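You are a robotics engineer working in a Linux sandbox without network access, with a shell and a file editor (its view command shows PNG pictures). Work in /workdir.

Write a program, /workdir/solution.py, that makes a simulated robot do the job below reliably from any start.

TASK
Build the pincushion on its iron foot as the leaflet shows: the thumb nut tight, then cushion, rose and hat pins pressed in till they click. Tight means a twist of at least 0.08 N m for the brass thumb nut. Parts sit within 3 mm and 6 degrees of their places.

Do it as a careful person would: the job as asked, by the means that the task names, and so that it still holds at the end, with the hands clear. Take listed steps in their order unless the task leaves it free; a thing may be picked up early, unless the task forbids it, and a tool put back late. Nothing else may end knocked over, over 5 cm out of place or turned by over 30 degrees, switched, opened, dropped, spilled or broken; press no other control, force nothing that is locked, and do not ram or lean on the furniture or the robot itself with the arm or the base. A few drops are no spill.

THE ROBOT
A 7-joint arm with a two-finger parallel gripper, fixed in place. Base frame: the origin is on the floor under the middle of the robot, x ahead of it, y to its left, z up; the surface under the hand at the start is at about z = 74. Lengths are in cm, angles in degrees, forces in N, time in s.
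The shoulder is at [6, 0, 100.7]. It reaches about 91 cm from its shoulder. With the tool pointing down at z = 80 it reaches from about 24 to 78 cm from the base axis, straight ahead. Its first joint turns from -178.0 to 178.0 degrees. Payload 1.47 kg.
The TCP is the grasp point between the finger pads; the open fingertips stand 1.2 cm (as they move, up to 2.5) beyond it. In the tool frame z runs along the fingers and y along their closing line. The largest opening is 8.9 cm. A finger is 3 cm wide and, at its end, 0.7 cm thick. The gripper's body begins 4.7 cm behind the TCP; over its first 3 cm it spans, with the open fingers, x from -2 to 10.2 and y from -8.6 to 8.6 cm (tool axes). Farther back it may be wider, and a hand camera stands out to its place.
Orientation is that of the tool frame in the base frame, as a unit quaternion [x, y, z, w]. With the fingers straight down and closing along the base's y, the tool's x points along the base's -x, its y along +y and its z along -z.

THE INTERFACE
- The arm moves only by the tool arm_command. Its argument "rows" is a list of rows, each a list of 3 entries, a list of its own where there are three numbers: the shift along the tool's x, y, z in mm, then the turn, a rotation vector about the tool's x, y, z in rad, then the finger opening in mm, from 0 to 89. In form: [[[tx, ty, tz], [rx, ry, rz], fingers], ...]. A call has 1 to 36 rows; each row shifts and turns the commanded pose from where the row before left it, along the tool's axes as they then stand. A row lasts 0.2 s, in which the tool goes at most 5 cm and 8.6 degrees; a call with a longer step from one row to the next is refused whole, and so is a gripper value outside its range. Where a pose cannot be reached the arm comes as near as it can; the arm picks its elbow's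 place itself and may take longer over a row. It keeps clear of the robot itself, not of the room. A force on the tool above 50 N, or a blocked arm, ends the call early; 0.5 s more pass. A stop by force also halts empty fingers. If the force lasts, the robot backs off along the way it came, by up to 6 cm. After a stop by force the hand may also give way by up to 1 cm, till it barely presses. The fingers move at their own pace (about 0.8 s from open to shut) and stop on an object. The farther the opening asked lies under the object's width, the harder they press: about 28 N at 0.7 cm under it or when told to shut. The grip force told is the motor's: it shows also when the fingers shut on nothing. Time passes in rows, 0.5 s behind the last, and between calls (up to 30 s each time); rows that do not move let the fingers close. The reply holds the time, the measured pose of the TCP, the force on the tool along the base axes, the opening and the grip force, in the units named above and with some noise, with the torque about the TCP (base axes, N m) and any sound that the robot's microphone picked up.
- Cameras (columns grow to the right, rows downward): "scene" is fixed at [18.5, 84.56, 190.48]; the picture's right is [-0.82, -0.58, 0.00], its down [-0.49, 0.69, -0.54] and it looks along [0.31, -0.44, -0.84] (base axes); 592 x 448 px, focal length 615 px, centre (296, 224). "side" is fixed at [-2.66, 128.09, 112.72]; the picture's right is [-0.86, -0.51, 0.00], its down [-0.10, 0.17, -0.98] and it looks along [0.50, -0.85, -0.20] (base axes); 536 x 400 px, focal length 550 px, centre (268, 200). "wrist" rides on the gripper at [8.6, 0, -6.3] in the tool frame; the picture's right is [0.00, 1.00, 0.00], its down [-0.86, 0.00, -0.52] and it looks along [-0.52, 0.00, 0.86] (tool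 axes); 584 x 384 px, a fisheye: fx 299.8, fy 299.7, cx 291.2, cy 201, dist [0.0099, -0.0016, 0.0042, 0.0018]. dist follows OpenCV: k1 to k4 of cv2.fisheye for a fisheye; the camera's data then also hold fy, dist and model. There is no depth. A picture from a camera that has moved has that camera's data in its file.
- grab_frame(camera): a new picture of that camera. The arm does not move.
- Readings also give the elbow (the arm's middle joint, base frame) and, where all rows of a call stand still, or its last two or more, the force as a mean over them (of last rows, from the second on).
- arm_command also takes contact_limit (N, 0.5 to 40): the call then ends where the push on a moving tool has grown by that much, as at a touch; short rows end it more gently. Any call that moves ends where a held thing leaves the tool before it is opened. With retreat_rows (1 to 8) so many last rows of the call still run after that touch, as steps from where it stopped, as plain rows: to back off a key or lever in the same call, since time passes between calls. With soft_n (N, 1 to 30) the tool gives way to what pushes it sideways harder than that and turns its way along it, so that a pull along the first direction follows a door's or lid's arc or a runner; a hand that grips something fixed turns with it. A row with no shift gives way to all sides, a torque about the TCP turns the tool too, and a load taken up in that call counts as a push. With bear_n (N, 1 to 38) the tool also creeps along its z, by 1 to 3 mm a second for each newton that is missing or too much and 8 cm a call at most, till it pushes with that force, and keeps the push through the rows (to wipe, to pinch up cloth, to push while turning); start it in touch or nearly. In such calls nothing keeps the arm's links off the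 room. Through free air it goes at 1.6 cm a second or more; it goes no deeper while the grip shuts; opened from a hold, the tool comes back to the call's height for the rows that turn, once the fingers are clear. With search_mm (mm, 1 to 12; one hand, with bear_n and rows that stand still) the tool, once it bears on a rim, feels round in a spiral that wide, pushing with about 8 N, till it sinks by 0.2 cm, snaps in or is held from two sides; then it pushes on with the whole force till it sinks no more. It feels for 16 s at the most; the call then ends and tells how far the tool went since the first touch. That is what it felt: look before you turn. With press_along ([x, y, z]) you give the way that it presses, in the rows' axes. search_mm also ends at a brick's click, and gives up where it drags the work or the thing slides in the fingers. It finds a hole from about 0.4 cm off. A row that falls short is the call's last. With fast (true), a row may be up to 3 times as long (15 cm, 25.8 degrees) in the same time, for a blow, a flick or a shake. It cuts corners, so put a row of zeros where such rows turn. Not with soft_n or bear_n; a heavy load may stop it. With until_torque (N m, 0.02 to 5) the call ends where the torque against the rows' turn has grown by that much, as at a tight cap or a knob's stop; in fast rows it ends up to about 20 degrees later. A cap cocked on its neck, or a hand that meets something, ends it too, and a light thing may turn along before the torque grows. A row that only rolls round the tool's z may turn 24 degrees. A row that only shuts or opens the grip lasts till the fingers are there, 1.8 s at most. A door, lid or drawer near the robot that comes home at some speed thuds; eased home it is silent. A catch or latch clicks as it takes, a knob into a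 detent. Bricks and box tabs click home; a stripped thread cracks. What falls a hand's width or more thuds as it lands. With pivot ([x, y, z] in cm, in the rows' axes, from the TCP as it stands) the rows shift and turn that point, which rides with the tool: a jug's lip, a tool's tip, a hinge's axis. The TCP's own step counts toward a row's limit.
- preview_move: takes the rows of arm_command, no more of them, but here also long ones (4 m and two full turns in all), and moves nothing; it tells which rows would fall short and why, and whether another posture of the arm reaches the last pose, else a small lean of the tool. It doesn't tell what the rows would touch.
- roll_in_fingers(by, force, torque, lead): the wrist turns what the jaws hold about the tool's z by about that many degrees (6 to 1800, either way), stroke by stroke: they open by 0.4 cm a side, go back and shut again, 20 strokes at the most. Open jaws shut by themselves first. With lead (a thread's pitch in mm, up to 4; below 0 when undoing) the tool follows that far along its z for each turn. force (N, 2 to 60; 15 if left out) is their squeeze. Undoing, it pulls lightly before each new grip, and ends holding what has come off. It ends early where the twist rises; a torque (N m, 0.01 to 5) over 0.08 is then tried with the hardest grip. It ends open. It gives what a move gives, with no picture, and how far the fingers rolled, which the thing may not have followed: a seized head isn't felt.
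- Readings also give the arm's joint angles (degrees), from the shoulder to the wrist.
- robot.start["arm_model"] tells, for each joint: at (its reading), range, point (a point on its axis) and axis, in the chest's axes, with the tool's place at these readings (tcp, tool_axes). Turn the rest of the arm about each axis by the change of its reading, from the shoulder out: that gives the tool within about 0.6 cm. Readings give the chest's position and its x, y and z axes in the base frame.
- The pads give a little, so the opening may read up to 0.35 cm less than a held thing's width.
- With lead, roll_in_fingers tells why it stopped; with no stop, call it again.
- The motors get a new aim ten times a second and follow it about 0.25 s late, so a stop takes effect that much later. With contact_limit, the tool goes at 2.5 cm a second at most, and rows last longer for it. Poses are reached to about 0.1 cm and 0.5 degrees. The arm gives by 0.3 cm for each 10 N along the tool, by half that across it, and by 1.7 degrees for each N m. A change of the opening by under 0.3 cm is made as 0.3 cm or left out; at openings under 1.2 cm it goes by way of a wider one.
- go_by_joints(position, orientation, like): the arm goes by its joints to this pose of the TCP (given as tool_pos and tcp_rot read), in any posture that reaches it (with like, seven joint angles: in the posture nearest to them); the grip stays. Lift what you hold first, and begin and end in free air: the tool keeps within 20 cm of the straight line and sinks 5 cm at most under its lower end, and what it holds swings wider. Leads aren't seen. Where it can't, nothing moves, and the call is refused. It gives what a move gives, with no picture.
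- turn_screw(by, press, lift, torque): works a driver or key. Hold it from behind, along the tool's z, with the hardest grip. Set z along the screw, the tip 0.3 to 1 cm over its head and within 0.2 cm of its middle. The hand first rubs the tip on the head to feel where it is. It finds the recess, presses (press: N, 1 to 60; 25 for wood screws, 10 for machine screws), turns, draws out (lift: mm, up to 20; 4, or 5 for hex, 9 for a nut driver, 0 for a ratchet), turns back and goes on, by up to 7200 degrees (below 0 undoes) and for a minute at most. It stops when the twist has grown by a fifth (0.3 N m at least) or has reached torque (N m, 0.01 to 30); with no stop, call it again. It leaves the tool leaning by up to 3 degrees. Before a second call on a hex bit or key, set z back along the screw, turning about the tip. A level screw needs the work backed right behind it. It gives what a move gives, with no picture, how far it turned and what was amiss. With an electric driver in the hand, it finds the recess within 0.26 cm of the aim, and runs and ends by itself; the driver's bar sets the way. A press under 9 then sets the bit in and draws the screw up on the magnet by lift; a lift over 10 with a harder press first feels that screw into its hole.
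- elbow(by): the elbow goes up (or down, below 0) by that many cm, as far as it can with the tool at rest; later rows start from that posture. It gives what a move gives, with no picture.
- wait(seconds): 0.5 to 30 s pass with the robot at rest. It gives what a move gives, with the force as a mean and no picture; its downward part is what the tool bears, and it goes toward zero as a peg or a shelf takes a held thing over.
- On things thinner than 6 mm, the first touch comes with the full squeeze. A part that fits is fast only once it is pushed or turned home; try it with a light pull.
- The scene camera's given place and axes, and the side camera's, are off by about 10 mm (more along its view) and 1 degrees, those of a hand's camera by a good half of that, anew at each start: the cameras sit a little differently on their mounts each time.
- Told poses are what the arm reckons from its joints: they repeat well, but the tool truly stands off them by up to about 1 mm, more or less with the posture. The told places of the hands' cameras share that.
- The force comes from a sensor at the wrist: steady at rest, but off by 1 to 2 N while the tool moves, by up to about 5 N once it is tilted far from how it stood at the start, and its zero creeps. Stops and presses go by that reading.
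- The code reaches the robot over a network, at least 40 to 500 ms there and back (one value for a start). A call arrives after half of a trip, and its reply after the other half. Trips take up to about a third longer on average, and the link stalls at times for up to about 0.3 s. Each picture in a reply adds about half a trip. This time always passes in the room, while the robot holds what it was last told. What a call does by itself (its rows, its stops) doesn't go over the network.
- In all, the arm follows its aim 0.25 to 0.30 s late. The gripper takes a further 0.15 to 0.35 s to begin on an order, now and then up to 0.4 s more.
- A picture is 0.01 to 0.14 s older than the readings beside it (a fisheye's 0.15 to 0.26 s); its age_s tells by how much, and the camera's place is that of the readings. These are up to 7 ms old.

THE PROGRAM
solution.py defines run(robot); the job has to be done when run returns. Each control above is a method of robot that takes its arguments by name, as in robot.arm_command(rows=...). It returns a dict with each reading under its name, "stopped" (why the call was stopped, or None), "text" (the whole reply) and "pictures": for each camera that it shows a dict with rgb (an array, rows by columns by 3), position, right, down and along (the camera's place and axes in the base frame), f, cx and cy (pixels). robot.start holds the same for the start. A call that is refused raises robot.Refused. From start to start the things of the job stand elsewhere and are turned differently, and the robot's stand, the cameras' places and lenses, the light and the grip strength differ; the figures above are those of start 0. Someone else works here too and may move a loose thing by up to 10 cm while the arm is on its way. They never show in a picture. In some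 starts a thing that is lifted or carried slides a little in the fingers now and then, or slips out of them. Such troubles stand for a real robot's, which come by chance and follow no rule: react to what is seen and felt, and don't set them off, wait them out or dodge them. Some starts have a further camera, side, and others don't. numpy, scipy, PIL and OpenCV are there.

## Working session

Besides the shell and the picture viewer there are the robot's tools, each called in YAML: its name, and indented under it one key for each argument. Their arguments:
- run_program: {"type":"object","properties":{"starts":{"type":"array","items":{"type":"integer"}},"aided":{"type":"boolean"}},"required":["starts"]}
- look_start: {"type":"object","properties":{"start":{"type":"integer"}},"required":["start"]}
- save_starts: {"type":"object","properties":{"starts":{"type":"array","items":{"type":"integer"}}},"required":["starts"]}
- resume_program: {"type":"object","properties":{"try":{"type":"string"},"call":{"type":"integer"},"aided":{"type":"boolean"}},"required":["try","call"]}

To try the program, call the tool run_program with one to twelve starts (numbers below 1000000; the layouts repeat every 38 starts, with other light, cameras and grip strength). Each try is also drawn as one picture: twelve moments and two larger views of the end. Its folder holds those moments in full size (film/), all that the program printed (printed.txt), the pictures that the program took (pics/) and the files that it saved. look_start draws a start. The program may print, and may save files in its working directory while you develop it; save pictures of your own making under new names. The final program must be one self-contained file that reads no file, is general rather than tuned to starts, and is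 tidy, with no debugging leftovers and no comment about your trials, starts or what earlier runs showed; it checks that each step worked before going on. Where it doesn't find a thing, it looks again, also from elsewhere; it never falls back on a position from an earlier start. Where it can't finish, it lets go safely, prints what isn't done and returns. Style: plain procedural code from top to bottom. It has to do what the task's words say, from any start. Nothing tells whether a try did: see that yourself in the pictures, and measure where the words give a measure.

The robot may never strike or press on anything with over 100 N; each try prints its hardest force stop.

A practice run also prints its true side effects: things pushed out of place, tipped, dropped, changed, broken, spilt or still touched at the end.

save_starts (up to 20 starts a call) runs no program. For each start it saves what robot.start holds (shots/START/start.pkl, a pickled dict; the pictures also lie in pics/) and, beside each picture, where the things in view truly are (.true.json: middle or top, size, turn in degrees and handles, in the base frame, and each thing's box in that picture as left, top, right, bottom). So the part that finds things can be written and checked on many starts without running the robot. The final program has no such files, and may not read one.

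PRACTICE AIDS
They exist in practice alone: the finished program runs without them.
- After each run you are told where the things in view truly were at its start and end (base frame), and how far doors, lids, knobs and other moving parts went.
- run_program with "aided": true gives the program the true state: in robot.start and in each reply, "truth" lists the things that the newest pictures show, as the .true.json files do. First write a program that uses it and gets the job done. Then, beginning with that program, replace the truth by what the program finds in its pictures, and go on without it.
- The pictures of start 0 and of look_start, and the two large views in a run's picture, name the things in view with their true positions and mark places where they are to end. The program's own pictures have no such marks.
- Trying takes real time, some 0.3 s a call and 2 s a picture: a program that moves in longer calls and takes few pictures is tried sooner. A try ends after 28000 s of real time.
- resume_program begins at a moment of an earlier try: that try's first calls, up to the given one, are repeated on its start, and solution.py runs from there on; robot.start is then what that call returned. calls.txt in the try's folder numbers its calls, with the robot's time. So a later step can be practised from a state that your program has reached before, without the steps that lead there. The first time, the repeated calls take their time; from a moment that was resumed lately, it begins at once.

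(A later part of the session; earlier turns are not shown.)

run_program:
  starts: [212,213,214,215,216,217,218,219,220,221,222,223]
  aided: true

```text
start 212: the program ran to its end; ended at 3334 s after 1258 calls; force stops 0; side effects: none; picture: runs/025_start212/film.png
truly, at the start (base frame, cm): lace bobbin middle [68.9, 21.1, 77.3], turned 125.0 degrees; pearl collar middle [55.4, 23.1, 75.7], turned 123.0 degrees; green ribbon bobbin middle [68.5, -0.1, 76.6], turned 95.0 degrees; tart tin middle [70.9, -15.4, 75.7], turned 12.0 degrees; brass thumb nut middle [75.5, -21.9, 75.0], turned 62.0 degrees; velvet cushion middle [61.6, -19.6, 77.0], turned 107.0 degrees; ivory paper rose middle [42.4, 14.3, 75.1], turned -96.0 degrees; pearl hat pin middle [54.0, -21.5, 78.4], turned -90.0 degrees; pearl hat pin middle [54.0, -26.3, 78.4], turned -90.0 degrees; iron foot middle [59.5, -2.0, 81.7], turned -90.0 degrees; lilac project board middle [59.5, -2.0, 75.3], turned -90.0 degrees; pincushion leaflet middle [86.6, -2.1, 87.3], turned -90.0 degrees
truly, at the end (base frame, cm): lace bobbin middle [59.5, -2.0, 80.3], turned 122.0 degrees; pearl collar middle [59.5, -2.0, 83.1], turned 120.0 degrees; green ribbon bobbin middle [59.5, -2.0, 85.2], turned 117.0 degrees; tart tin middle [59.5, -2.0, 87.3], turned 79.0 degrees; brass thumb nut middle [59.5, -2.0, 88.1], turned -157.0 degrees; velvet cushion middle [59.5, -2.0, 88.9], turned 89.0 degrees; ivory paper rose middle [59.5, -2.0, 91.0], turned 59.0 degrees; pearl hat pin middle [76.4, 18.4, 74.5], turned 74.0 degrees; pearl hat pin middle [59.6, 0.0, 92.6], turned -44.0 degrees; iron foot middle [59.5, -2.0, 81.7], turned -91.0 degrees; lilac project board middle [59.5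, -2.0, 75.3], turned -90.0 degrees
Not done: hat pin 2
t 3334

start 213: the program ran to its end; ended at 1866 s after 776 calls; force stops 0; side effects: none; picture: runs/025_start213/film.png
truly, at the start (base frame, cm): lace bobbin middle [53.9, 19.2, 77.3], turned -64.0 degrees; pearl collar middle [67.9, 30.0, 75.7], turned -69.0 degrees; green ribbon bobbin middle [54.2, 44.4, 76.6], turned 22.0 degrees; tart tin middle [69.1, 17.9, 75.7], turned -133.0 degrees; brass thumb nut middle [73.0, 7.5, 75.1], turned -38.0 degrees; velvet cushion middle [65.0, 4.4, 77.0], turned -108.0 degrees; ivory paper rose middle [42.1, 33.6, 75.1], turned -142.0 degrees; pearl hat pin middle [54.0, 8.5, 78.4], turned -90.0 degrees; pearl hat pin middle [54.0, 3.7, 78.4], turned -90.0 degrees; iron foot middle [59.5, 28.0, 81.7], turned -90.0 degrees; lilac project board middle [59.5, 28.0, 75.3], turned -90.0 degrees
truly, at the end (base frame, cm): lace bobbin middle [59.5, 28.1, 80.3], turned -55.0 degrees; pearl collar middle [59.5, 28.0, 83.1], turned -49.0 degrees; green ribbon bobbin middle [59.5, 28.0, 85.2], turned -23.0 degrees; tart tin middle [59.5, 28.0, 87.3], turned -149.0 degrees; brass thumb nut middle [59.5, 28.0, 88.1], turned -175.0 degrees; velvet cushion middle [59.5, 28.0, 88.9], turned -92.0 degrees; ivory paper rose middle [59.5, 28.0, 91.0], turned -4.0 degrees; pearl hat pin middle [59.6, 30.1, 92.6], turned -71.0 degrees; pearl hat pin middle [59.4, 25.9, 92.6], turned -53.0 degrees; iron foot middle [59.5, 28.0, 81.7], turned -91.0 degrees; lilac project board middle [59.5, 28.0, 75.3], turned -90.0 degrees
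The pincushion is built.
t 1866

start 214: the program ran to its end; ended at 3784 s after 1346 calls; force stops 0; side effects: none; picture: runs/025_start214/film.png
truly, at the start (base frame, cm): lace bobbin middle [75.9, 18.1, 77.3], turned -40.0 degrees; pearl collar middle [67.1, 30.8, 75.7], turned -73.0 degrees; green ribbon bobbin middle [67.5, 37.3, 76.1], turned 99.0 degrees; tart tin middle [70.5, -4.0, 75.7], turned -90.0 degrees; brass thumb nut middle [70.5, -12.5, 76.1], turned -90.0 degrees; velvet cushion middle [71.3, -22.8, 75.9], turned -84.0 degrees; ivory paper rose middle [47.1, 4.4, 75.1], turned -29.0 degrees; pearl hat pin middle [59.0, -11.5, 78.4], turned -90.0 degrees; pearl hat pin middle [59.0, -16.3, 78.4], turned -90.0 degrees; iron foot middle [64.5, 8.0, 81.7], turned -90.0 degrees; lilac project board middle [64.5, 8.0, 75.3], turned -90.0 degrees
truly, at the end (base frame, cm): lace bobbin middle [64.5, 8.0, 80.3], turned -50.0 degrees; pearl collar middle [64.5, 8.1, 83.1], turned -113.0 degrees; green ribbon bobbin middle [64.5, 8.0, 85.2], turned 67.0 degrees; tart tin middle [64.5, 8.1, 87.3], turned 85.0 degrees; brass thumb nut middle [64.5, 8.0, 88.1], turned 3.0 degrees; velvet cushion middle [64.5, 8.1, 88.9], turned -90.0 degrees; ivory paper rose middle [64.6, 8.1, 91.0], turned -61.0 degrees; pearl hat pin middle [64.5, 6.0, 92.6], turned -164.0 degrees; pearl hat pin middle [64.5, 10.1, 92.6], turned -49.0 degrees; iron foot middle [64.5, 8.0, 81.7], turned -91.0 degrees; lilac project board middle [64.5, 8.0, 75.3], turned -90.0 degrees
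The pincushion is built.
t 3784

start 215: the program ran to its end; ended at 3022 s after 1226 calls; force stops 1, the hardest at 50 N; side effects: pc rose broken; picture: runs/025_start215/film.png
truly, at the start (base frame, cm): lace bobbin middle [67.2, 44.2, 77.3], turned -50.0 degrees; pearl collar middle [69.0, 51.9, 75.7], turned -105.0 degrees; green ribbon bobbin middle [68.0, 27.6, 76.6], turned 176.0 degrees; tart tin middle [64.7, 16.2, 75.7], turned -11.0 degrees; brass thumb nut middle [69.9, 9.1, 76.1], turned 21.0 degrees; velvet cushion middle [62.4, 7.7, 77.0], turned 162.0 degrees; ivory paper rose middle [44.1, 22.7, 75.1], turned 85.0 degrees; pearl hat pin middle [54.0, 8.5, 78.4], turned -90.0 degrees; pearl hat pin middle [54.0, 3.7, 78.4], turned -90.0 degrees; iron foot middle [59.5, 28.0, 81.7], turned -90.0 degrees; lilac project board middle [59.5, 28.0, 75.3], turned -90.0 degrees
truly, at the end (base frame, cm): lace bobbin middle [59.5, 28.0, 80.3], turned -69.0 degrees; pearl collar middle [59.5, 28.0, 83.1], turned -177.0 degrees; green ribbon bobbin middle [59.5, 28.0, 85.2], turned 147.0 degrees; tart tin middle [59.5, 28.0, 87.3], turned -51.0 degrees; brass thumb nut middle [59.5, 28.0, 88.1], turned 121.0 degrees; velvet cushion middle [59.5, 28.0, 88.9], turned -93.0 degrees; ivory paper rose middle [59.6, 28.0, 91.0], turned -149.0 degrees; pearl hat pin middle [59.6, 30.1, 92.6], turned -71.0 degrees; pearl hat pin middle [59.5, 26.0, 92.6], turned 19.0 degrees; iron foot middle [59.5, 28.0, 81.7], turned -91.0 degrees; lilac project board middle [59.5, 28.0, 75.3], turned -90.0 degrees
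The pincushion is built.
t 3022

start 216: the program ran to its end; ended at 3040 s after 1214 calls; force stops 0; side effects: none; picture: runs/025_start216/film.png
truly, at the start (base frame, cm): lace bobbin middle [64.6, 24.3, 77.3], turned -5.0 degrees; pearl collar middle [70.2, 28.2, 75.7], turned -10.0 degrees; green ribbon bobbin middle [74.6, 16.8, 76.6], turned 134.0 degrees; tart tin middle [70.5, 1.0, 75.7], turned -90.0 degrees; brass thumb nut middle [76.1, -5.1, 76.1], turned 3.0 degrees; velvet cushion middle [68.6, -18.4, 75.9], turned -112.0 degrees; ivory paper rose middle [52.9, 12.4, 76.2], turned 175.0 degrees; pearl hat pin middle [59.0, -6.5, 78.4], turned -90.0 degrees; pearl hat pin middle [59.0, -11.3, 78.4], turned -90.0 degrees; iron foot middle [64.5, 13.0, 81.7], turned -90.0 degrees; lilac project board middle [64.5, 13.0, 75.3], turned -90.0 degrees
truly, at the end (base frame, cm): lace bobbin middle [64.6, 13.0, 80.3], turned -22.0 degrees; pearl collar middle [64.5, 13.0, 83.1], turned -42.0 degrees; green ribbon bobbin middle [64.5, 13.0, 85.2], turned 102.0 degrees; tart tin middle [64.5, 13.0, 87.3], turned -152.0 degrees; brass thumb nut middle [64.5, 13.0, 88.1], turned -156.0 degrees; velvet cushion middle [64.5, 13.0, 88.9], turned -91.0 degrees; ivory paper rose middle [64.5, 12.9, 91.0], turned 145.0 degrees; pearl hat pin middle [64.5, 10.9, 92.6], turned 64.0 degrees; pearl hat pin middle [64.6, 15.1, 92.6], turned -31.0 degrees; iron foot middle [64.5, 13.0, 81.7], turned -91.0 degrees; lilac project board middle [64.5, 13.0, 75.3], turned -90.0 degrees
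The pincushion is built.
t 3040

start 217: the program ran to its end; ended at 2527 s after 1138 calls; force stops 0; side effects: none; picture: runs/025_start217/film.png
truly, at the start (base frame, cm): lace bobbin middle [62.6, 51.0, 76.2], turned -11.0 degrees; pearl collar middle [67.5, 24.4, 75.7], turned 32.0 degrees; green ribbon bobbin middle [70.6, 32.2, 76.6], turned 160.0 degrees; tart tin middle [64.1, -3.8, 75.7], turned -125.0 degrees; brass thumb nut middle [71.9, -1.1, 76.1], turned -91.0 degrees; velvet cushion middle [54.5, 6.0, 77.0], turned -90.0 degrees; ivory paper rose middle [46.0, 20.6, 74.9], turned 62.0 degrees; pearl hat pin middle [54.0, -1.5, 78.4], turned -90.0 degrees; pearl hat pin middle [54.0, -6.3, 78.4], turned -90.0 degrees; iron foot middle [59.5, 18.0, 81.7], turned -90.0 degrees; lilac project board middle [59.5, 18.0, 75.3], turned -90.0 degrees
truly, at the end (base frame, cm): lace bobbin middle [59.5, 18.0, 80.3], turned 17.0 degrees; pearl collar middle [59.5, 18.0, 83.1], turned 26.0 degrees; green ribbon bobbin middle [59.5, 18.0, 85.2], turned 142.0 degrees; tart tin middle [59.5, 18.0, 87.3], turned -115.0 degrees; brass thumb nut middle [59.5, 18.0, 88.1], turned -76.0 degrees; velvet cushion middle [59.5, 18.0, 88.9], turned -91.0 degrees; ivory paper rose middle [59.6, 18.1, 91.0], turned -50.0 degrees; pearl hat pin middle [59.6, 20.1, 92.6], turned -47.0 degrees; pearl hat pin middle [59.5, 16.0, 92.6], turned -132.0 degrees; iron foot middle [59.5, 18.0, 81.7], turned -91.0 degrees; lilac project board middle [59.5, 18.0, 75.3], turned -90.0 degrees
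The pincushion is built.
t 2527

start 218: the program ran to its end; ended at 2064 s after 964 calls; force stops 0; side effects: none; picture: runs/025_start218/film.png
truly, at the start (base frame, cm): lace bobbin middle [64.3, 49.1, 77.3], turned 176.0 degrees; pearl collar middle [68.8, 36.1, 75.7], turned -150.0 degrees; green ribbon bobbin middle [67.5, 24.7, 76.6], turned 107.0 degrees; tart tin middle [68.1, 8.2, 75.7], turned -91.0 degrees; brass thumb nut middle [65.5, 2.5, 76.1], turned -90.0 degrees; velvet cushion middle [50.6, 11.7, 77.0], turned -148.0 degrees; ivory paper rose middle [47.7, 25.4, 76.2], turned 12.0 degrees; pearl hat pin middle [54.0, 3.5, 78.4], turned -90.0 degrees; pearl hat pin middle [54.0, -1.3, 78.4], turned -90.0 degrees
truly, at the end (base frame, cm): lace bobbin middle [59.6, 23.0, 80.3], turned 174.0 degrees; pearl collar middle [59.5, 23.0, 83.1], turned -134.0 degrees; green ribbon bobbin middle [59.6, 23.0, 85.2], turned 32.0 degrees; tart tin middle [59.5, 23.0, 87.3], turned -79.0 degrees; brass thumb nut middle [59.6, 23.0, 88.1], turned -15.0 degrees; velvet cushion middle [59.5, 23.0, 88.9], turned -88.0 degrees; ivory paper rose middle [59.5, 23.0, 91.0], turned 57.0 degrees; pearl hat pin middle [59.6, 20.9, 92.6], turned -75.0 degrees; pearl hat pin middle [59.5, 25.1, 92.6], turned -59.0 degrees; iron foot middle [59.6, 23.0, 81.7], turned -90.0 degrees; lilac project board middle [59.5, 23.0, 75.3], turned -90.0 degrees
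The pincushion is built.
t 2064

start 219: the program ran to its end; ended at 2665 s after 1002 calls; force stops 0; side effects: none; picture: runs/025_start219/film.png
truly, at the start (base frame, cm): lace bobbin middle [58.1, 16.2, 77.3], turned -176.0 degrees; pearl collar middle [62.7, 27.1, 75.1], turned 172.0 degrees; green ribbon bobbin middle [71.6, 18.4, 76.6], turned 81.0 degrees; tart tin middle [65.5, -14.0, 75.7], turned -90.0 degrees; brass thumb nut middle [73.1, -16.7, 75.1], turned -27.0 degrees; velvet cushion middle [63.5, -28.6, 77.0], turned -86.0 degrees; ivory paper rose middle [43.6, 3.7, 75.1], turned -109.0 degrees; pearl hat pin middle [54.0, -21.5, 78.4], turned -90.0 degrees; pearl hat pin middle [54.0, -26.3, 78.4], turned -90.0 degrees
truly, at the end (base frame, cm): lace bobbin middle [59.5, -2.0, 80.3], turned 163.0 degrees; pearl collar middle [59.5, -2.0, 83.1], turned 66.0 degrees; green ribbon bobbin middle [59.5, -2.0, 85.2], turned 144.0 degrees; tart tin middle [59.5, -2.0, 87.3], turned -129.0 degrees; brass thumb nut middle [59.5, -2.0, 88.1], turned -158.0 degrees; velvet cushion middle [59.5, -2.0, 88.9], turned -93.0 degrees; ivory paper rose middle [59.6, -1.9, 91.0], turned -62.0 degrees; pearl hat pin middle [59.4, -4.0, 92.6], turned 67.0 degrees; pearl hat pin middle [59.6, 0.1, 92.6], turned -49.0 degrees; iron foot middle [59.5, -2.0, 81.7], turned -91.0 degrees; lilac project board middle [59.5, -2.0, 75.3], turned -90.0 degrees
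The pincushion is built.
t 2665

start 220: the program ran to its end; ended at 760 s after 258 calls; force stops 0; side effects: none; picture: runs/025_start220/film.png
truly, at the start (base frame, cm): lace bobbin middle [61.1, 23.8, 77.3], turned 17.0 degrees; pearl collar middle [66.6, 38.1, 75.7], turned -72.0 degrees; green ribbon bobbin middle [59.1, 33.1, 76.6], turned 60.0 degrees; tart tin middle [68.7, -0.3, 75.7], turned 29.0 degrees; brass thumb nut middle [65.7, -8.5, 76.1], turned -102.0 degrees; velvet cushion middle [64.6, -15.9, 76.7], turned 172.0 degrees; ivory paper rose middle [47.8, 31.9, 76.2], turned 154.0 degrees; pearl hat pin middle [54.0, -6.5, 78.4], turned -90.0 degrees; pearl hat pin middle [54.0, -11.3, 78.4], turned -90.0 degrees; iron foot middle [59.5, 13.0, 81.7], turned -90.0 degrees; lilac project board middle [59.5, 13.0, 75.3], turned -90.0 degrees
truly, at the end (base frame, cm): lace bobbin middle [59.6, 13.0, 80.3], turned 14.0 degrees; pearl collar middle [20.3, 3.2, 74.6], turned 136.0 degrees; green ribbon bobbin middle [59.1, 33.1, 76.6], turned 60.0 degrees; tart tin middle [68.7, -0.3, 75.7], turned 29.0 degrees; brass thumb nut middle [65.7, -8.5, 76.1], turned -102.0 degrees; velvet cushion middle [64.7, -15.9, 76.7], turned 172.0 degrees; ivory paper rose middle [47.8, 31.9, 76.2], turned 154.0 degrees; pearl hat pin middle [54.0, -6.5, 78.4], turned -90.0 degrees; pearl hat pin middle [54.0, -11.3, 78.4], turned -90.0 degrees; iron foot middle [59.5, 13.0, 81.7], turned -90.0 degrees; lilac project board middle [59.5, 13.0, 75.3], turned -90.0 degrees
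Not done: pearl collar, green bobbin, tart tin, thumb nut, cushion, rose, hat pin 1, hat pin 2
t 760

start 221: the program ran to its end; ended at 2172 s after 824 calls; force stops 0; side effects: none; picture: runs/025_start221/film.png
truly, at the start (base frame, cm): lace bobbin middle [74.0, 38.3, 77.3], turned -84.0 degrees; pearl collar middle [67.3, 32.7, 75.7], turned -33.0 degrees; green ribbon bobbin middle [75.8, 16.9, 76.6], turned -63.0 degrees; tart tin middle [70.5, 6.0, 75.7], turned -90.0 degrees; brass thumb nut middle [73.7, -3.8, 76.1], turned -120.0 degrees; velvet cushion middle [66.2, -3.6, 77.0], turned -159.0 degrees; ivory paper rose middle [47.4, 41.0, 75.1], turned 12.0 degrees; pearl hat pin middle [59.0, -1.5, 78.4], turned -90.0 degrees; pearl hat pin middle [59.0, -6.3, 78.4], turned -90.0 degrees; cream t-shirt middle [64.3, -44.1, 77.2], its own corners (two of the hem, then the upper outer ends) [[56.4, -44.5, 74.1], [63.6, -43.7, 74.1], [69.2, -53.9, 74.1], [58.8, -36.4, 74.1]], the middle of its top edge [72.7, -46.3, 74.5], 21% lying open
truly, at the end (base frame, cm): lace bobbin middle [64.6, 17.9, 80.3], turned 71.0 degrees; pearl collar middle [64.6, 17.9, 83.1], turned -49.0 degrees; green ribbon bobbin middle [64.6, 17.9, 85.2], turned -90.0 degrees; tart tin middle [64.5, 17.9, 87.3], turned -76.0 degrees; brass thumb nut middle [64.5, 18.0, 88.1], turned -103.0 degrees; velvet cushion middle [64.5, 17.9, 88.9], turned -90.0 degrees; ivory paper rose middle [64.5, 18.0, 91.0], turned -19.0 degrees; pearl hat pin middle [61.9, 68.0, 74.5], turned -88.0 degrees; pearl hat pin middle [64.6, 20.0, 92.6], turned -65.0 degrees; iron foot middle [64.5, 18.0, 81.7], turned -90.0 degrees; lilac project board middle [64.5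, 18.0, 75.3], turned -90.0 degrees
Not done: hat pin 2
t 2172

start 222: the program ran to its end; ended at 2207 s after 916 calls; force stops 0; side effects: none; picture: runs/025_start222/film.png
truly, at the start (base frame, cm): lace bobbin middle [75.8, 25.7, 77.3], turned 89.0 degrees; pearl collar middle [72.4, 44.2, 75.7], turned 134.0 degrees; green ribbon bobbin middle [59.7, 47.1, 76.6], turned 76.0 degrees; tart tin middle [74.4, 15.5, 75.7], turned 4.0 degrees; brass thumb nut middle [72.9, 6.7, 76.1], turned 147.0 degrees; velvet cushion middle [59.5, 16.0, 77.0], turned -90.0 degrees; ivory paper rose middle [52.9, 25.1, 76.2], turned -102.0 degrees; pearl hat pin middle [59.0, 8.5, 78.4], turned -90.0 degrees; pearl hat pin middle [59.0, 3.7, 78.4], turned -90.0 degrees
truly, at the end (base frame, cm): lace bobbin middle [64.4, 28.1, 80.3], turned 100.0 degrees; pearl collar middle [64.4, 28.1, 83.1], turned 102.0 degrees; green ribbon bobbin middle [64.4, 28.1, 85.2], turned 138.0 degrees; tart tin middle [64.4, 28.1, 87.3], turned 12.0 degrees; brass thumb nut middle [64.4, 28.1, 88.1], turned 168.0 degrees; velvet cushion middle [64.4, 28.1, 88.9], turned 88.0 degrees; ivory paper rose middle [64.4, 28.1, 91.0], turned 154.0 degrees; pearl hat pin middle [64.5, 30.2, 92.6], turned -74.0 degrees; pearl hat pin middle [64.4, 26.1, 92.6], turned -60.0 degrees; iron foot middle [64.4, 28.1, 81.7], turned -90.0 degrees; lilac project board middle [64.5, 28.0, 75.3], turned -90.0 degrees
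The pincushion is built.
t 2207

start 223: the program ran to its end; ended at 2601 s after 1083 calls; force stops 0; side effects: none; picture: runs/025_start223/film.png
truly, at the start (base frame, cm): lace bobbin middle [53.7, 33.8, 77.3], turned -92.0 degrees; pearl collar middle [56.2, 42.9, 75.7], turned -15.0 degrees; green ribbon bobbin middle [73.5, 22.6, 76.1], turned 81.0 degrees; tart tin middle [70.8, 11.6, 75.7], turned -62.0 degrees; brass thumb nut middle [68.8, 4.3, 76.1], turned 75.0 degrees; velvet cushion middle [54.5, 11.0, 77.0], turned -90.0 degrees; ivory paper rose middle [48.7, 26.2, 76.2], turned 126.0 degrees; pearl hat pin middle [54.0, 3.5, 78.4], turned -90.0 degrees; pearl hat pin middle [54.0, -1.3, 78.4], turned -90.0 degrees; iron foot middle [59.5, 23.0, 81.7], turned -90.0 degrees
truly, at the end (base frame, cm): lace bobbin middle [59.5, 23.0, 80.3], turned -104.0 degrees; pearl collar middle [59.5, 23.1, 83.1], turned -39.0 degrees; green ribbon bobbin middle [59.5, 23.1, 85.2], turned 139.0 degrees; tart tin middle [59.5, 23.0, 87.3], turned -64.0 degrees; brass thumb nut middle [59.5, 23.1, 88.1], turned -7.0 degrees; velvet cushion middle [59.5, 23.0, 88.9], turned 90.0 degrees; ivory paper rose middle [59.5, 23.0, 91.0], turned -167.0 degrees; pearl hat pin middle [59.5, 20.9, 92.6], turned -75.0 degrees; pearl hat pin middle [59.5, 25.1, 92.6], turned -58.0 degrees; iron foot middle [59.5, 23.1, 81.7], turned -90.0 degrees; lilac project board middle [59.5, 23.0, 75.3], turned -90.0 degrees
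The pincushion is built.
t 2600
```

```bash
cd /workdir && python3 dev/brief.py 'runs/025_*' | sed -E 's/ pick g in[0-9] g / ok /; s/UNSEEN SURVEY/US/g; s/(NOLINE ){3,}/NOLINEx /g' | cut -c1-330
```

```text
runs/025_start212 Not done: hat pin 2 t 3334 
  lace bobb@20: pick SLIP NOWAY NOLINE NOLINE PUT US at(8,10,2) t90 pick SLIP NOWAY NOLINE PUT US at(-1,13,2) t90 ok seen
  tart tin@245: pick g DROP US at(7,5,1) t170 LEAN-90 pick g PUT EMPTY SURVEY at(3,26,1) ok seen
  thumb nut@392: t180 LEAN105 pick g PUT t67 pick SLIP NOWAY NOLINE NOLINE PUT US at(-6,13,1) t90 ok seen take tight seen
  cushion@527: pick SLIP NOWAY NOLINE NOLINE PUT US at(6,-15,2) t180 LEAN90 pick g PUT at(4,23,3) t87 ok seen take seen click seen
  rose@672: pick g DROP US SURVEY thud WIDE at(-10,5,1) t38 ok seen click seen
  hat pin 1@835: pick g0.49 in2 g click seen
  hat pin 2@873: pick g DROP thud US SURVEY REGROUP WIDE SURVEY WIDE at(17,21,-0) t88 NOPLAN SLIP FISH SURVEY SURVEY WIDE EMPTY SURVEY WIDE EMPTY EMPTY EMPTY NOTFOUND UNSEEN FAILED
runs/025_start213 The pincushion is built. t 1866 
  pearl col@57: ok seen
  tart tin@139: err5.7 NOPICK EMPTY SURVEY at(7,-16,1) ok seen
  thumb nut@217: t7 pick g DROP thud US at(14,15,-0) t180 LEAN105 pick g0.38 g PUT at(-21,17,0) t68 pick g in10 g seen take tight seen
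  rose@445: pick g DROP US EMPTY SURVEY thud WIDE EMPTY at(11,-5,1) t38 REGROUP NOWAY NOPICK at(11,-5,1) t38 ok seen click seen
  hat pin 1@639: pick g DROP thud US at(-6,-20,3) pick g0.40 in2 g click seen
  hat pin 2@730: t101 pick g g in3 g click seen
runs/025_start214 The pincushion is built. t 3784 
  green bob@94: t29 ok seen
  tart tin@133: pick g DROP US at(-3,-9,1) t180 LEAN-105 pick g PUT EMPTY SURVEY at(-18,24,-0) t180 LEAN-105 pick g PUT at(-18,26,-0) t180 LEAN-105 pick g PUT at(-18,26,-0) t180 LEAN-105 pick g PUT EMPTY SURVEY at(-18,25,-0) t180 LEAN-105 pick g PUT EMPTY SURVEY at(-18,25,-0) t180 LEAN-105 pick g PUT EMPTY SURVEY at(-19,25,-0) t
  thumb nut@546: pick g DROP US SURVEY WIDE at(-1,2,13) ok seen take tight seen
  cushion@723: pick g DROP US at(-9,9,2) t180 LEAN70 pick g0.45 g PUT at(6,-22,3) t80 ok seen take seen click seen
  rose@877: pick g0.00 DROP US EMPTY SURVEY thud WIDE REGROUP at(7,3,1) t151 NOPLAN REGROUP NOWAY FISH at(7,3,1) t151 NOPLAN REGROUP NOWAY FISH at(7,3,1) t151 NOPLAN FISH at(-18,27,-0) t151 LEAN70 pick g PUT EMPTY SURVEY at(-18,24,-0) t156 LEAN70 pick g PUT at(-19,28,-0) t38 ok seen click seen take seen
  hat pin 2@1252: pick g DROP thud US at(1,-17,1) t90 ok click seen
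runs/025_start215 The pincushion is built. t 3022 
  lace bobb@20: ok seen
  pearl col@65: pick g0.57 g in5 g seen
  green bob@110: pick g DROP thud US at(-2,11,2) ok seen
  thumb nut@242: pick g1.63 g DROP thud US at(15,-15,0) t90 ok seen take NOTTIGHT US SURVEY WIDE at(-2,1,13) t6 pick g0.50 g in8 g seen take tight seen
  cushion@506: pick g DROP US at(17,-26,1) t180 LEAN-70 pick g0.37 PUT at(-20,15,2) t75 pick SLIP NOWAY NOLINE PUT US SURVEY WIDE at(-35,-1,2) t87 ok seen take seen click seen
  rose@761: SLIP NOPICK SURVEY at(-14,-5,-0) t38 NOPLAN SLIP NOWAY FISH SURVEY at(-14,-3,-0) t162 NOPLAN !, 76.71] F [0.3, -0.2, -0.5] T [0.04, 0.07, 0.01] None crack FISH SURVEY at(5,-22,1) t157 LEAN70 pick g PUT at(6,-21,1) t41 pick SLIP NOWAY NOLINE NOLINE PUT US at(12,-1,1) t156 LEAN-70 pick REGROUP g0.38 PUT at(-21,16,-0) t
  hat pin 1@1042: pick SLIP NOWAY NOLINE NOLINE PUT US at(-6,-20,3) ok click seen
  hat pin 2@1132: t83 pick g DROP thud US at(-4,-10,0) t83 ok click seen
runs/025_start216 The pincushion is built. t 3040 
  pearl col@57: EMPTY SURVEY at(3,19,1) ok seen
  tart tin@165: pick g DROP US at(8,-4,1) t180 LEAN-115 pick g PUT EMPTY SURVEY at(-18,20,-0) t180 LEAN-105 pick g PUT EMPTY SURVEY at(-17,20,-0) t180 LEAN-105 pick g PUT EMPTY SURVEY at(-18,21,-0) t180 LEAN-105 pick g PUT EMPTY SURVEY at(-17,19,-0) t180 LEAN-105 pick SLIP NOWAY NOLINE PUT SURVEY at(-16,16,-0) t180 LEAN-105 pick
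  thumb nut@676: pick g DROP US SURVEY WIDE at(-3,-4,3) pick g g in4 g seen take tight seen
  rose@924: pick g DROP US SURVEY WIDE at(-0,1,17) t38 ok seen click seen
  hat pin 2@1120: pick g DROP thud US at(-22,6,-1) t83 ok click seen
runs/025_start217 The pincushion is built. t 2527 
  lace bobb@20: t90 ok seen
  pearl col@123: pick g0.36 in8 g seen
  thumb nut@250: pick g DROP thud US at(-8,-0,1) t180 LEAN90 pick g PUT at(6,-23,1) t90 pick g NOTIN31 g in7 g seen take tight seen
  cushion@468: EMPTY SURVEY at(-8,-6,2) ok seen take seen click seen
  rose@568: t39 pick g DROP US SURVEY WIDE at(1,0,17) t39 pick g NOTIN2 NOLINE PUT US SURVEY thud WIDE at(2,7,1) t158 LEAN-90 pick g PUT at(-18,24,-0) t151 LEAN70 pick g PUT at(3,-21,1) t158 LEAN70 pick g PUT at(7,-23,1) t39 pick g NOLINE g PUT at(6,-22,1) t38 ok seen click seen
  hat pin 1@945: pick g0.38 DROP thud US at(-6,-20,3) pick g0.44 in4 g click seen
  hat pin 2@1041: t83 pick g DROP thud US at(-17,2,-0) t90 ok click seen
runs/025_start218 The pincushion is built. t 2064 
  pearl col@97: ok seen
  green bob@148: pick g DROP US at(15,5,1) t90 ok seen
  thumb nut@286: pick g DROP US SURVEY WIDE at(-0,2,13) ok seen take tight seen
  cushion@467: pick g DROP US at(11,-6,2) t180 LEAN70 pick g0.40 g PUT at(6,-22,3) t87 pick g0.58 g in3 g seen take seen click seen
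  rose@717: pick g DROP US SURVEY WIDE at(-0,1,17) t38 pick g in5 g0.00 seen click seen
runs/025_start219 The pincushion is built. t 2665 
  pearl col@63: t32 ok seen
  green bob@108: pick g0.36 DROP thud US at(-28,7,0) t180 ok seen
  tart tin@203: pick g DROP US at(3,-8,1) t180 LEAN-90 pick g PUT EMPTY SURVEY at(3,26,1) ok seen
  thumb nut@348: t6 pick g DROP thud US at(-7,-1,1) t180 LEAN-105 pick g PUT at(4,23,1) t64 pick g0.49 in6 g seen take tight seen
  cushion@501: pick g DROP US at(-5,10,2) t180 LEAN70 pick g0.45 NOLINEx g PUT EMPTY SURVEY at(4,22,3) t87 ok seen take seen click seen
  rose@683: pick g DROP US SURVEY WIDE at(0,-2,17) t39 ok seen click seen
  hat pin 1@844: pick g0.58 in12 g click seen
  hat pin 2@902: pick g0.50 DROP thud US at(-4,-8,1) t90 ok click seen
runs/025_start220 Not done: pearl collar, green bobbin, tart tin, thumb nut, cushion, rose, hat pin 1, hat pin 2 t 760 
  lace bobb@20: pick g0.41 in6 g0.00 seen
  pearl col@66: pick g DROP thud US EMPTY SURVEY WIDE SURVEY WIDE NOTFOUND UNSEEN FAILED
runs/025_start221 Not done: hat pin 2 t 2172 
  lace bobb@20: pick g DROP US at(-11,-10,2) t85 ok seen
  thumb nut@233: pick g DROP thud US at(-9,10,1) t180 LEAN90 pick g PUT at(-20,12,0) t90 ok seen take tight seen
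  rose@444: pick g DROP US SURVEY WIDE at(-1,0,17) t39 ok seen click seen
  hat pin 2@651: pick g DROP thud US SURVEY WIDE SURVEY WIDE NOTFOUND UNSEEN FAILED
runs/025_start222 The pincushion is built. t 2207 
  pearl col@60: pick g DROP thud US at(5,15,1) t180 LEAN70 pick SLIP NOWAY NOLINE PUT SURVEY at(-11,9,1) t180 ok seen
  green bob@194: pick g in2 g0.00 seen
  tart tin@231: EMPTY SURVEY at(3,-13,1) ok seen
  thumb nut@297: ok seen take NOTTIGHT seen take tight seen
  cushion@374: pick g DROP US at(1,11,2) t180 LEAN90 pick g0.37 PUT at(-20,11,2) t87 ok seen take seen click seen
  rose@522: pick g0.40 DROP thud US at(9,-6,1) t39 pick g NOTIN31 g NOTIN31 g in4 g seen click seen
  hat pin 1@760: pick g DROP thud US at(-5,-20,3) ok click seen
  hat pin 2@858: t107 pick g in11 g click seen
runs/025_start223 The pincushion is built. t 2600 
  pearl col@65: EMPTY SURVEY at(6,19,1) ok seen
  green bob@130: t25 pick g DROP thud US at(-22,-5,1) t90 ok seen
  tart tin@223: pick g DROP US at(7,-0,1) t180 LEAN-115 pick g PUT EMPTY SURVEY at(-19,16,-0) t180 LEAN-90 pick g PUT EMPTY SURVEY at(-22,22,-0) ok seen
  thumb nut@422: pick g DROP thud US at(6,3,1) t180 LEAN-105 pick REGROUP g PUT at(-21,20,0) t65 ok seen take tight seen
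  cushion@581: pick g DROP US at(-1,-11,2) t180 LEAN-70 pick g0.55 NOLINEx g PUT at(5,-23,3) t87 ok seen take seen click seen
  rose@822: pick g DROP US EMPTY EMPTY SURVEY WIDE at(1,-1,17) t36 ok seen click seen
```

```bash
cd /workdir && awk '/> do_step.*rose/{f=1} f' runs/025_start215/dbg.txt | grep -vE "elbow|travel True|survey|fit " | cut -c1-250 | head -42; grep -n "50 N\|above" runs/025_start215/dbg.txt | grep "!" | cut -c1-260
```

```text
> do_step t1941 call 761 rose
  > find t1941 call 761 rose
      measure [234, 235, 236, 237] [44.15 22.72 75.08] [44.24 22.7  75.08  0.    0.    1.  ] 0.31
    < look_closely t1962 cpu1.7 True ([44.24 22.7  75.08], [0. 0. 1.]) err [ 0.14 -0.   -0.02] true [44.1, 22.7, 75.1] tilt 0 yaw 85.0
  < find t1962 cpu1.7 True ([44.24 22.7  75.08], [0. 0. 1.]) err [ 0.14 -0.   -0.02] true [44.1, 22.7, 75.1] tilt 0 yaw 85.0
  < plan_grasp t1962 cpu0.9 (([0.   0.   1.87], [ 0.  0. -1.]), [44.24 22.7  76.95], R(z[ 0.  0. -1.],x[0.94 0.34 0.  ]), 4.60, None) 
  > pick_up t1962 call 770 rose
    < close_on t1979 cpu0.0 True p [44.15 22.63 76.96] F [0.2, -0.1, -0.2] T [0.05, 0.05, -0.01] w 2.89 clicks 0
    ! arm_command {} [44.17, 22.59, 80.91] F [0.3, 0.0, -0.6] T [0.04, 0.06, -0.01] stopped in row 3: the held thing left the tool; the commanded pose is   
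    < let_go t1986 cpu0.0 None p [44.2  22.57 87.22] F [0.4, -0.1, -0.6] T [0.05, 0.08, -0.02] w 4.6 clicks 0
  < pick_up t1986 cpu0.3 False 
  > find t1986 call 782 rose
    < take_stock t2034 cpu3.9 None rose[45.62 23.09 75.05] hat pin 1[54.06  3.76 78.37] hat pin 2[54.05  8.57 78.38]
      measure [248, 249, 250, 251] [45.63 23.1  75.05] [45.58 23.11 75.01 -0.18  0.69  0.7 ] 0.27
    < look_closely t2057 cpu1.6 True ([45.58 23.11 75.01], [-0.18  0.69  0.7 ]) err [0.08 0.01 0.01] true [45.5, 23.1, 75.0] tilt 38 yaw 124.0
  < find t2057 cpu7.7 True ([45.58 23.11 75.01], [-0.18  0.69  0.7 ]) err [0.08 0.01 0.01] true [45.5, 23.1, 75.0] tilt 38 yaw 124.0
  < plan_grasp t2057 cpu1.3 None 
  > fish_out t2057 call 811 rose
    < pinch_pose t2057 cpu0.0 ([44.99 23.21 76.61], R(z[-0. -0. -1.],x[-0.98  0.17  0.  ])) 
    ! arm_command {} [45.42, 22.95, 86.97] F [0.5, -0.5, -0.7] T [0.1, 0.09, 0.0] stopped in row 4: the held thing left the tool; the commanded pose is   
        travel False t2087 dt1.3 [65.65  5.71 80.5 ] q [  5  35   0  95   0  49 -10] dq [   0  -30   25   33   -3   -3 -125] e [-20.23  17.24   6.47] stopped in row 4: the held thing left the tool; the commanded pose is now the measured one
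    < let_go t2092 cpu0.0 None p [45.36 22.95 93.21] F [0.5, -0.4, -0.2] T [0.08, 0.1, -0.01] w 1.0 clicks 0
  < fish_out t2092 cpu0.2 None p [45.36 22.95 93.21] F [0.5, -0.4, -0.2] T [0.08, 0.1, -0.01] w 1.0 clicks 0
  > find t2092 call 822 rose
    < take_stock t2134 cpu5.6 None rose[45.73 25.44 74.9 ] hat pin 1[54.05  3.77 78.38] hat pin 2[54.04  8.57 78.38]
      measure [261, 262, 263, 264] [45.73 25.43 74.9 ] [45.72 25.41 74.91 -0.06 -0.37 -0.93] 0.22
    < look_closely t2162 cpu1.5 True ([45.72 25.41 74.91], [-0.06 -0.37 -0.93]) err [ 0.22 -0.09 -0.09] true [45.5, 25.5, 75.0] tilt 162 yaw -155.0
  < find t2162 cpu10.7 True ([45.72 25.41 74.91], [-0.06 -0.37 -0.93]) err [ 0.22 -0.09 -0.09] true [45.5, 25.5, 75.0] tilt 162 yaw -155.0
  < plan_grasp t2162 cpu1.0 None 
  > fish_out t2162 call 850 rose
    < pinch_pose t2162 cpu0.1 ([45.12 25.47 76.66], R(z[ 0.  0. -1.],x[ 1.   -0.09  0.  ])) 
    ! arm_command {} [45.01, 25.5, 76.71] F [0.3, -0.2, -0.5] T [0.04, 0.07, 0.01] None crack 
    ! arm_command {'contact_limit': 2} [64.56, 5.58, 78.02] F [0.1, -0.2, 0.2] T [0.04, 0.06, 0.0] stopped in row 22: the force on the tool changed by as much as was ask  
    < let_go t2205 cpu0.0 None p [64.51  5.58 84.28] F [0.3, -0.1, -0.4] T [0.04, 0.09, 0.0] w 3.28 clicks 0
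  < fish_out t2205 cpu0.4 None p [64.51  5.58 84.28] F [0.3, -0.1, -0.4] T [0.04, 0.09, 0.0] w 3.28 clicks 0
  > find t2205 call 862 rose
    < take_stock t2251 cpu4.3 None rose[65.04  5.62 76.12] hat pin 1[54.06  3.77 78.39] hat pin 2[54.06  8.56 78.37]
      measure [274, 275, 276, 277] [65.04  5.61 76.12] [64.99  5.64 76.02 -0.17 -0.39 -0.91] 0.25
    < look_closely t2274 cpu1.5 True ([64.99  5.64 76.02], [-0.17 -0.39 -0.91]) err [ 0.09 -0.06 -0.08] true [64.9, 5.7, 76.1] tilt 157 yaw -135.0
  < find t2274 cpu8.5 True ([64.99  5.64 76.02], [-0.17 -0.39 -0.91]) err [ 0.09 -0.06 -0.08] true [64.9, 5.7, 76.1] tilt 157 yaw -135.0
  < plan_grasp t2274 cpu0.7 (([-0.9  -0.    1.95], [-0.98  0.    0.17]), [64.56  4.65 77.88], R(z[ 0.33  0.75 -0.57],x[0.23 0.52 0.82]), 4.60, 70) 
  > pick_up t2274 call 890 rose
290:      ! roll_in_fingers {'by': 1800.0, 'force': 20, 'torque': 0.15, 'lead': 1.25} [58.66, 28.15, 92.01] F [0.2, -0.2, 0.2] T [0.04, 0.05, -0.01] the force on the tool passed its limit at 50 N (the readings are from   [[1.0, 0.0, 0.0], [0.0, 1.0, 0.0], [0.0
364:      ! roll_in_fingers {'by': 1800.0, 'force': 20, 'torque': 0.15, 'lead': 1.25} [59.56, 28.05, 91.05] F [0.0, -0.2, -0.4] T [0.05, 0.01, -0.01] None  0.2 | joint angles: [40.5, 29.1, -16.5, 88.4, 9.5, 63.1, 157.6] | elbow: [21.12, 11.01, 123.9] | chest p
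366:      ! roll_in_fingers {'by': 1645.4599864725196, 'force': 20, 'torque': 0.15, 'lead': 1.25} [59.45, 28.02, 90.69] F [0.0, -0.2, -0.5] T [0.04, 0.01, -0.01] None   0.0 | joint angles: [40.5, 28.5, -16.0, 89.9, 8.4, 61.4, 158.2] | elbow: [20.91, 10.9, 124.
368:      ! roll_in_fingers {'by': 637.459986472536, 'force': 20, 'torque': 0.15, 'lead': 1.25} [59.46, 27.98, 90.64] F [0.0, -0.3, -0.3] T [0.05, -0.01, -0.01] the twist at the wrist rose to the torque asked for  9] | elbow: [22.91, 7.2, 124.1] | chest positi
```

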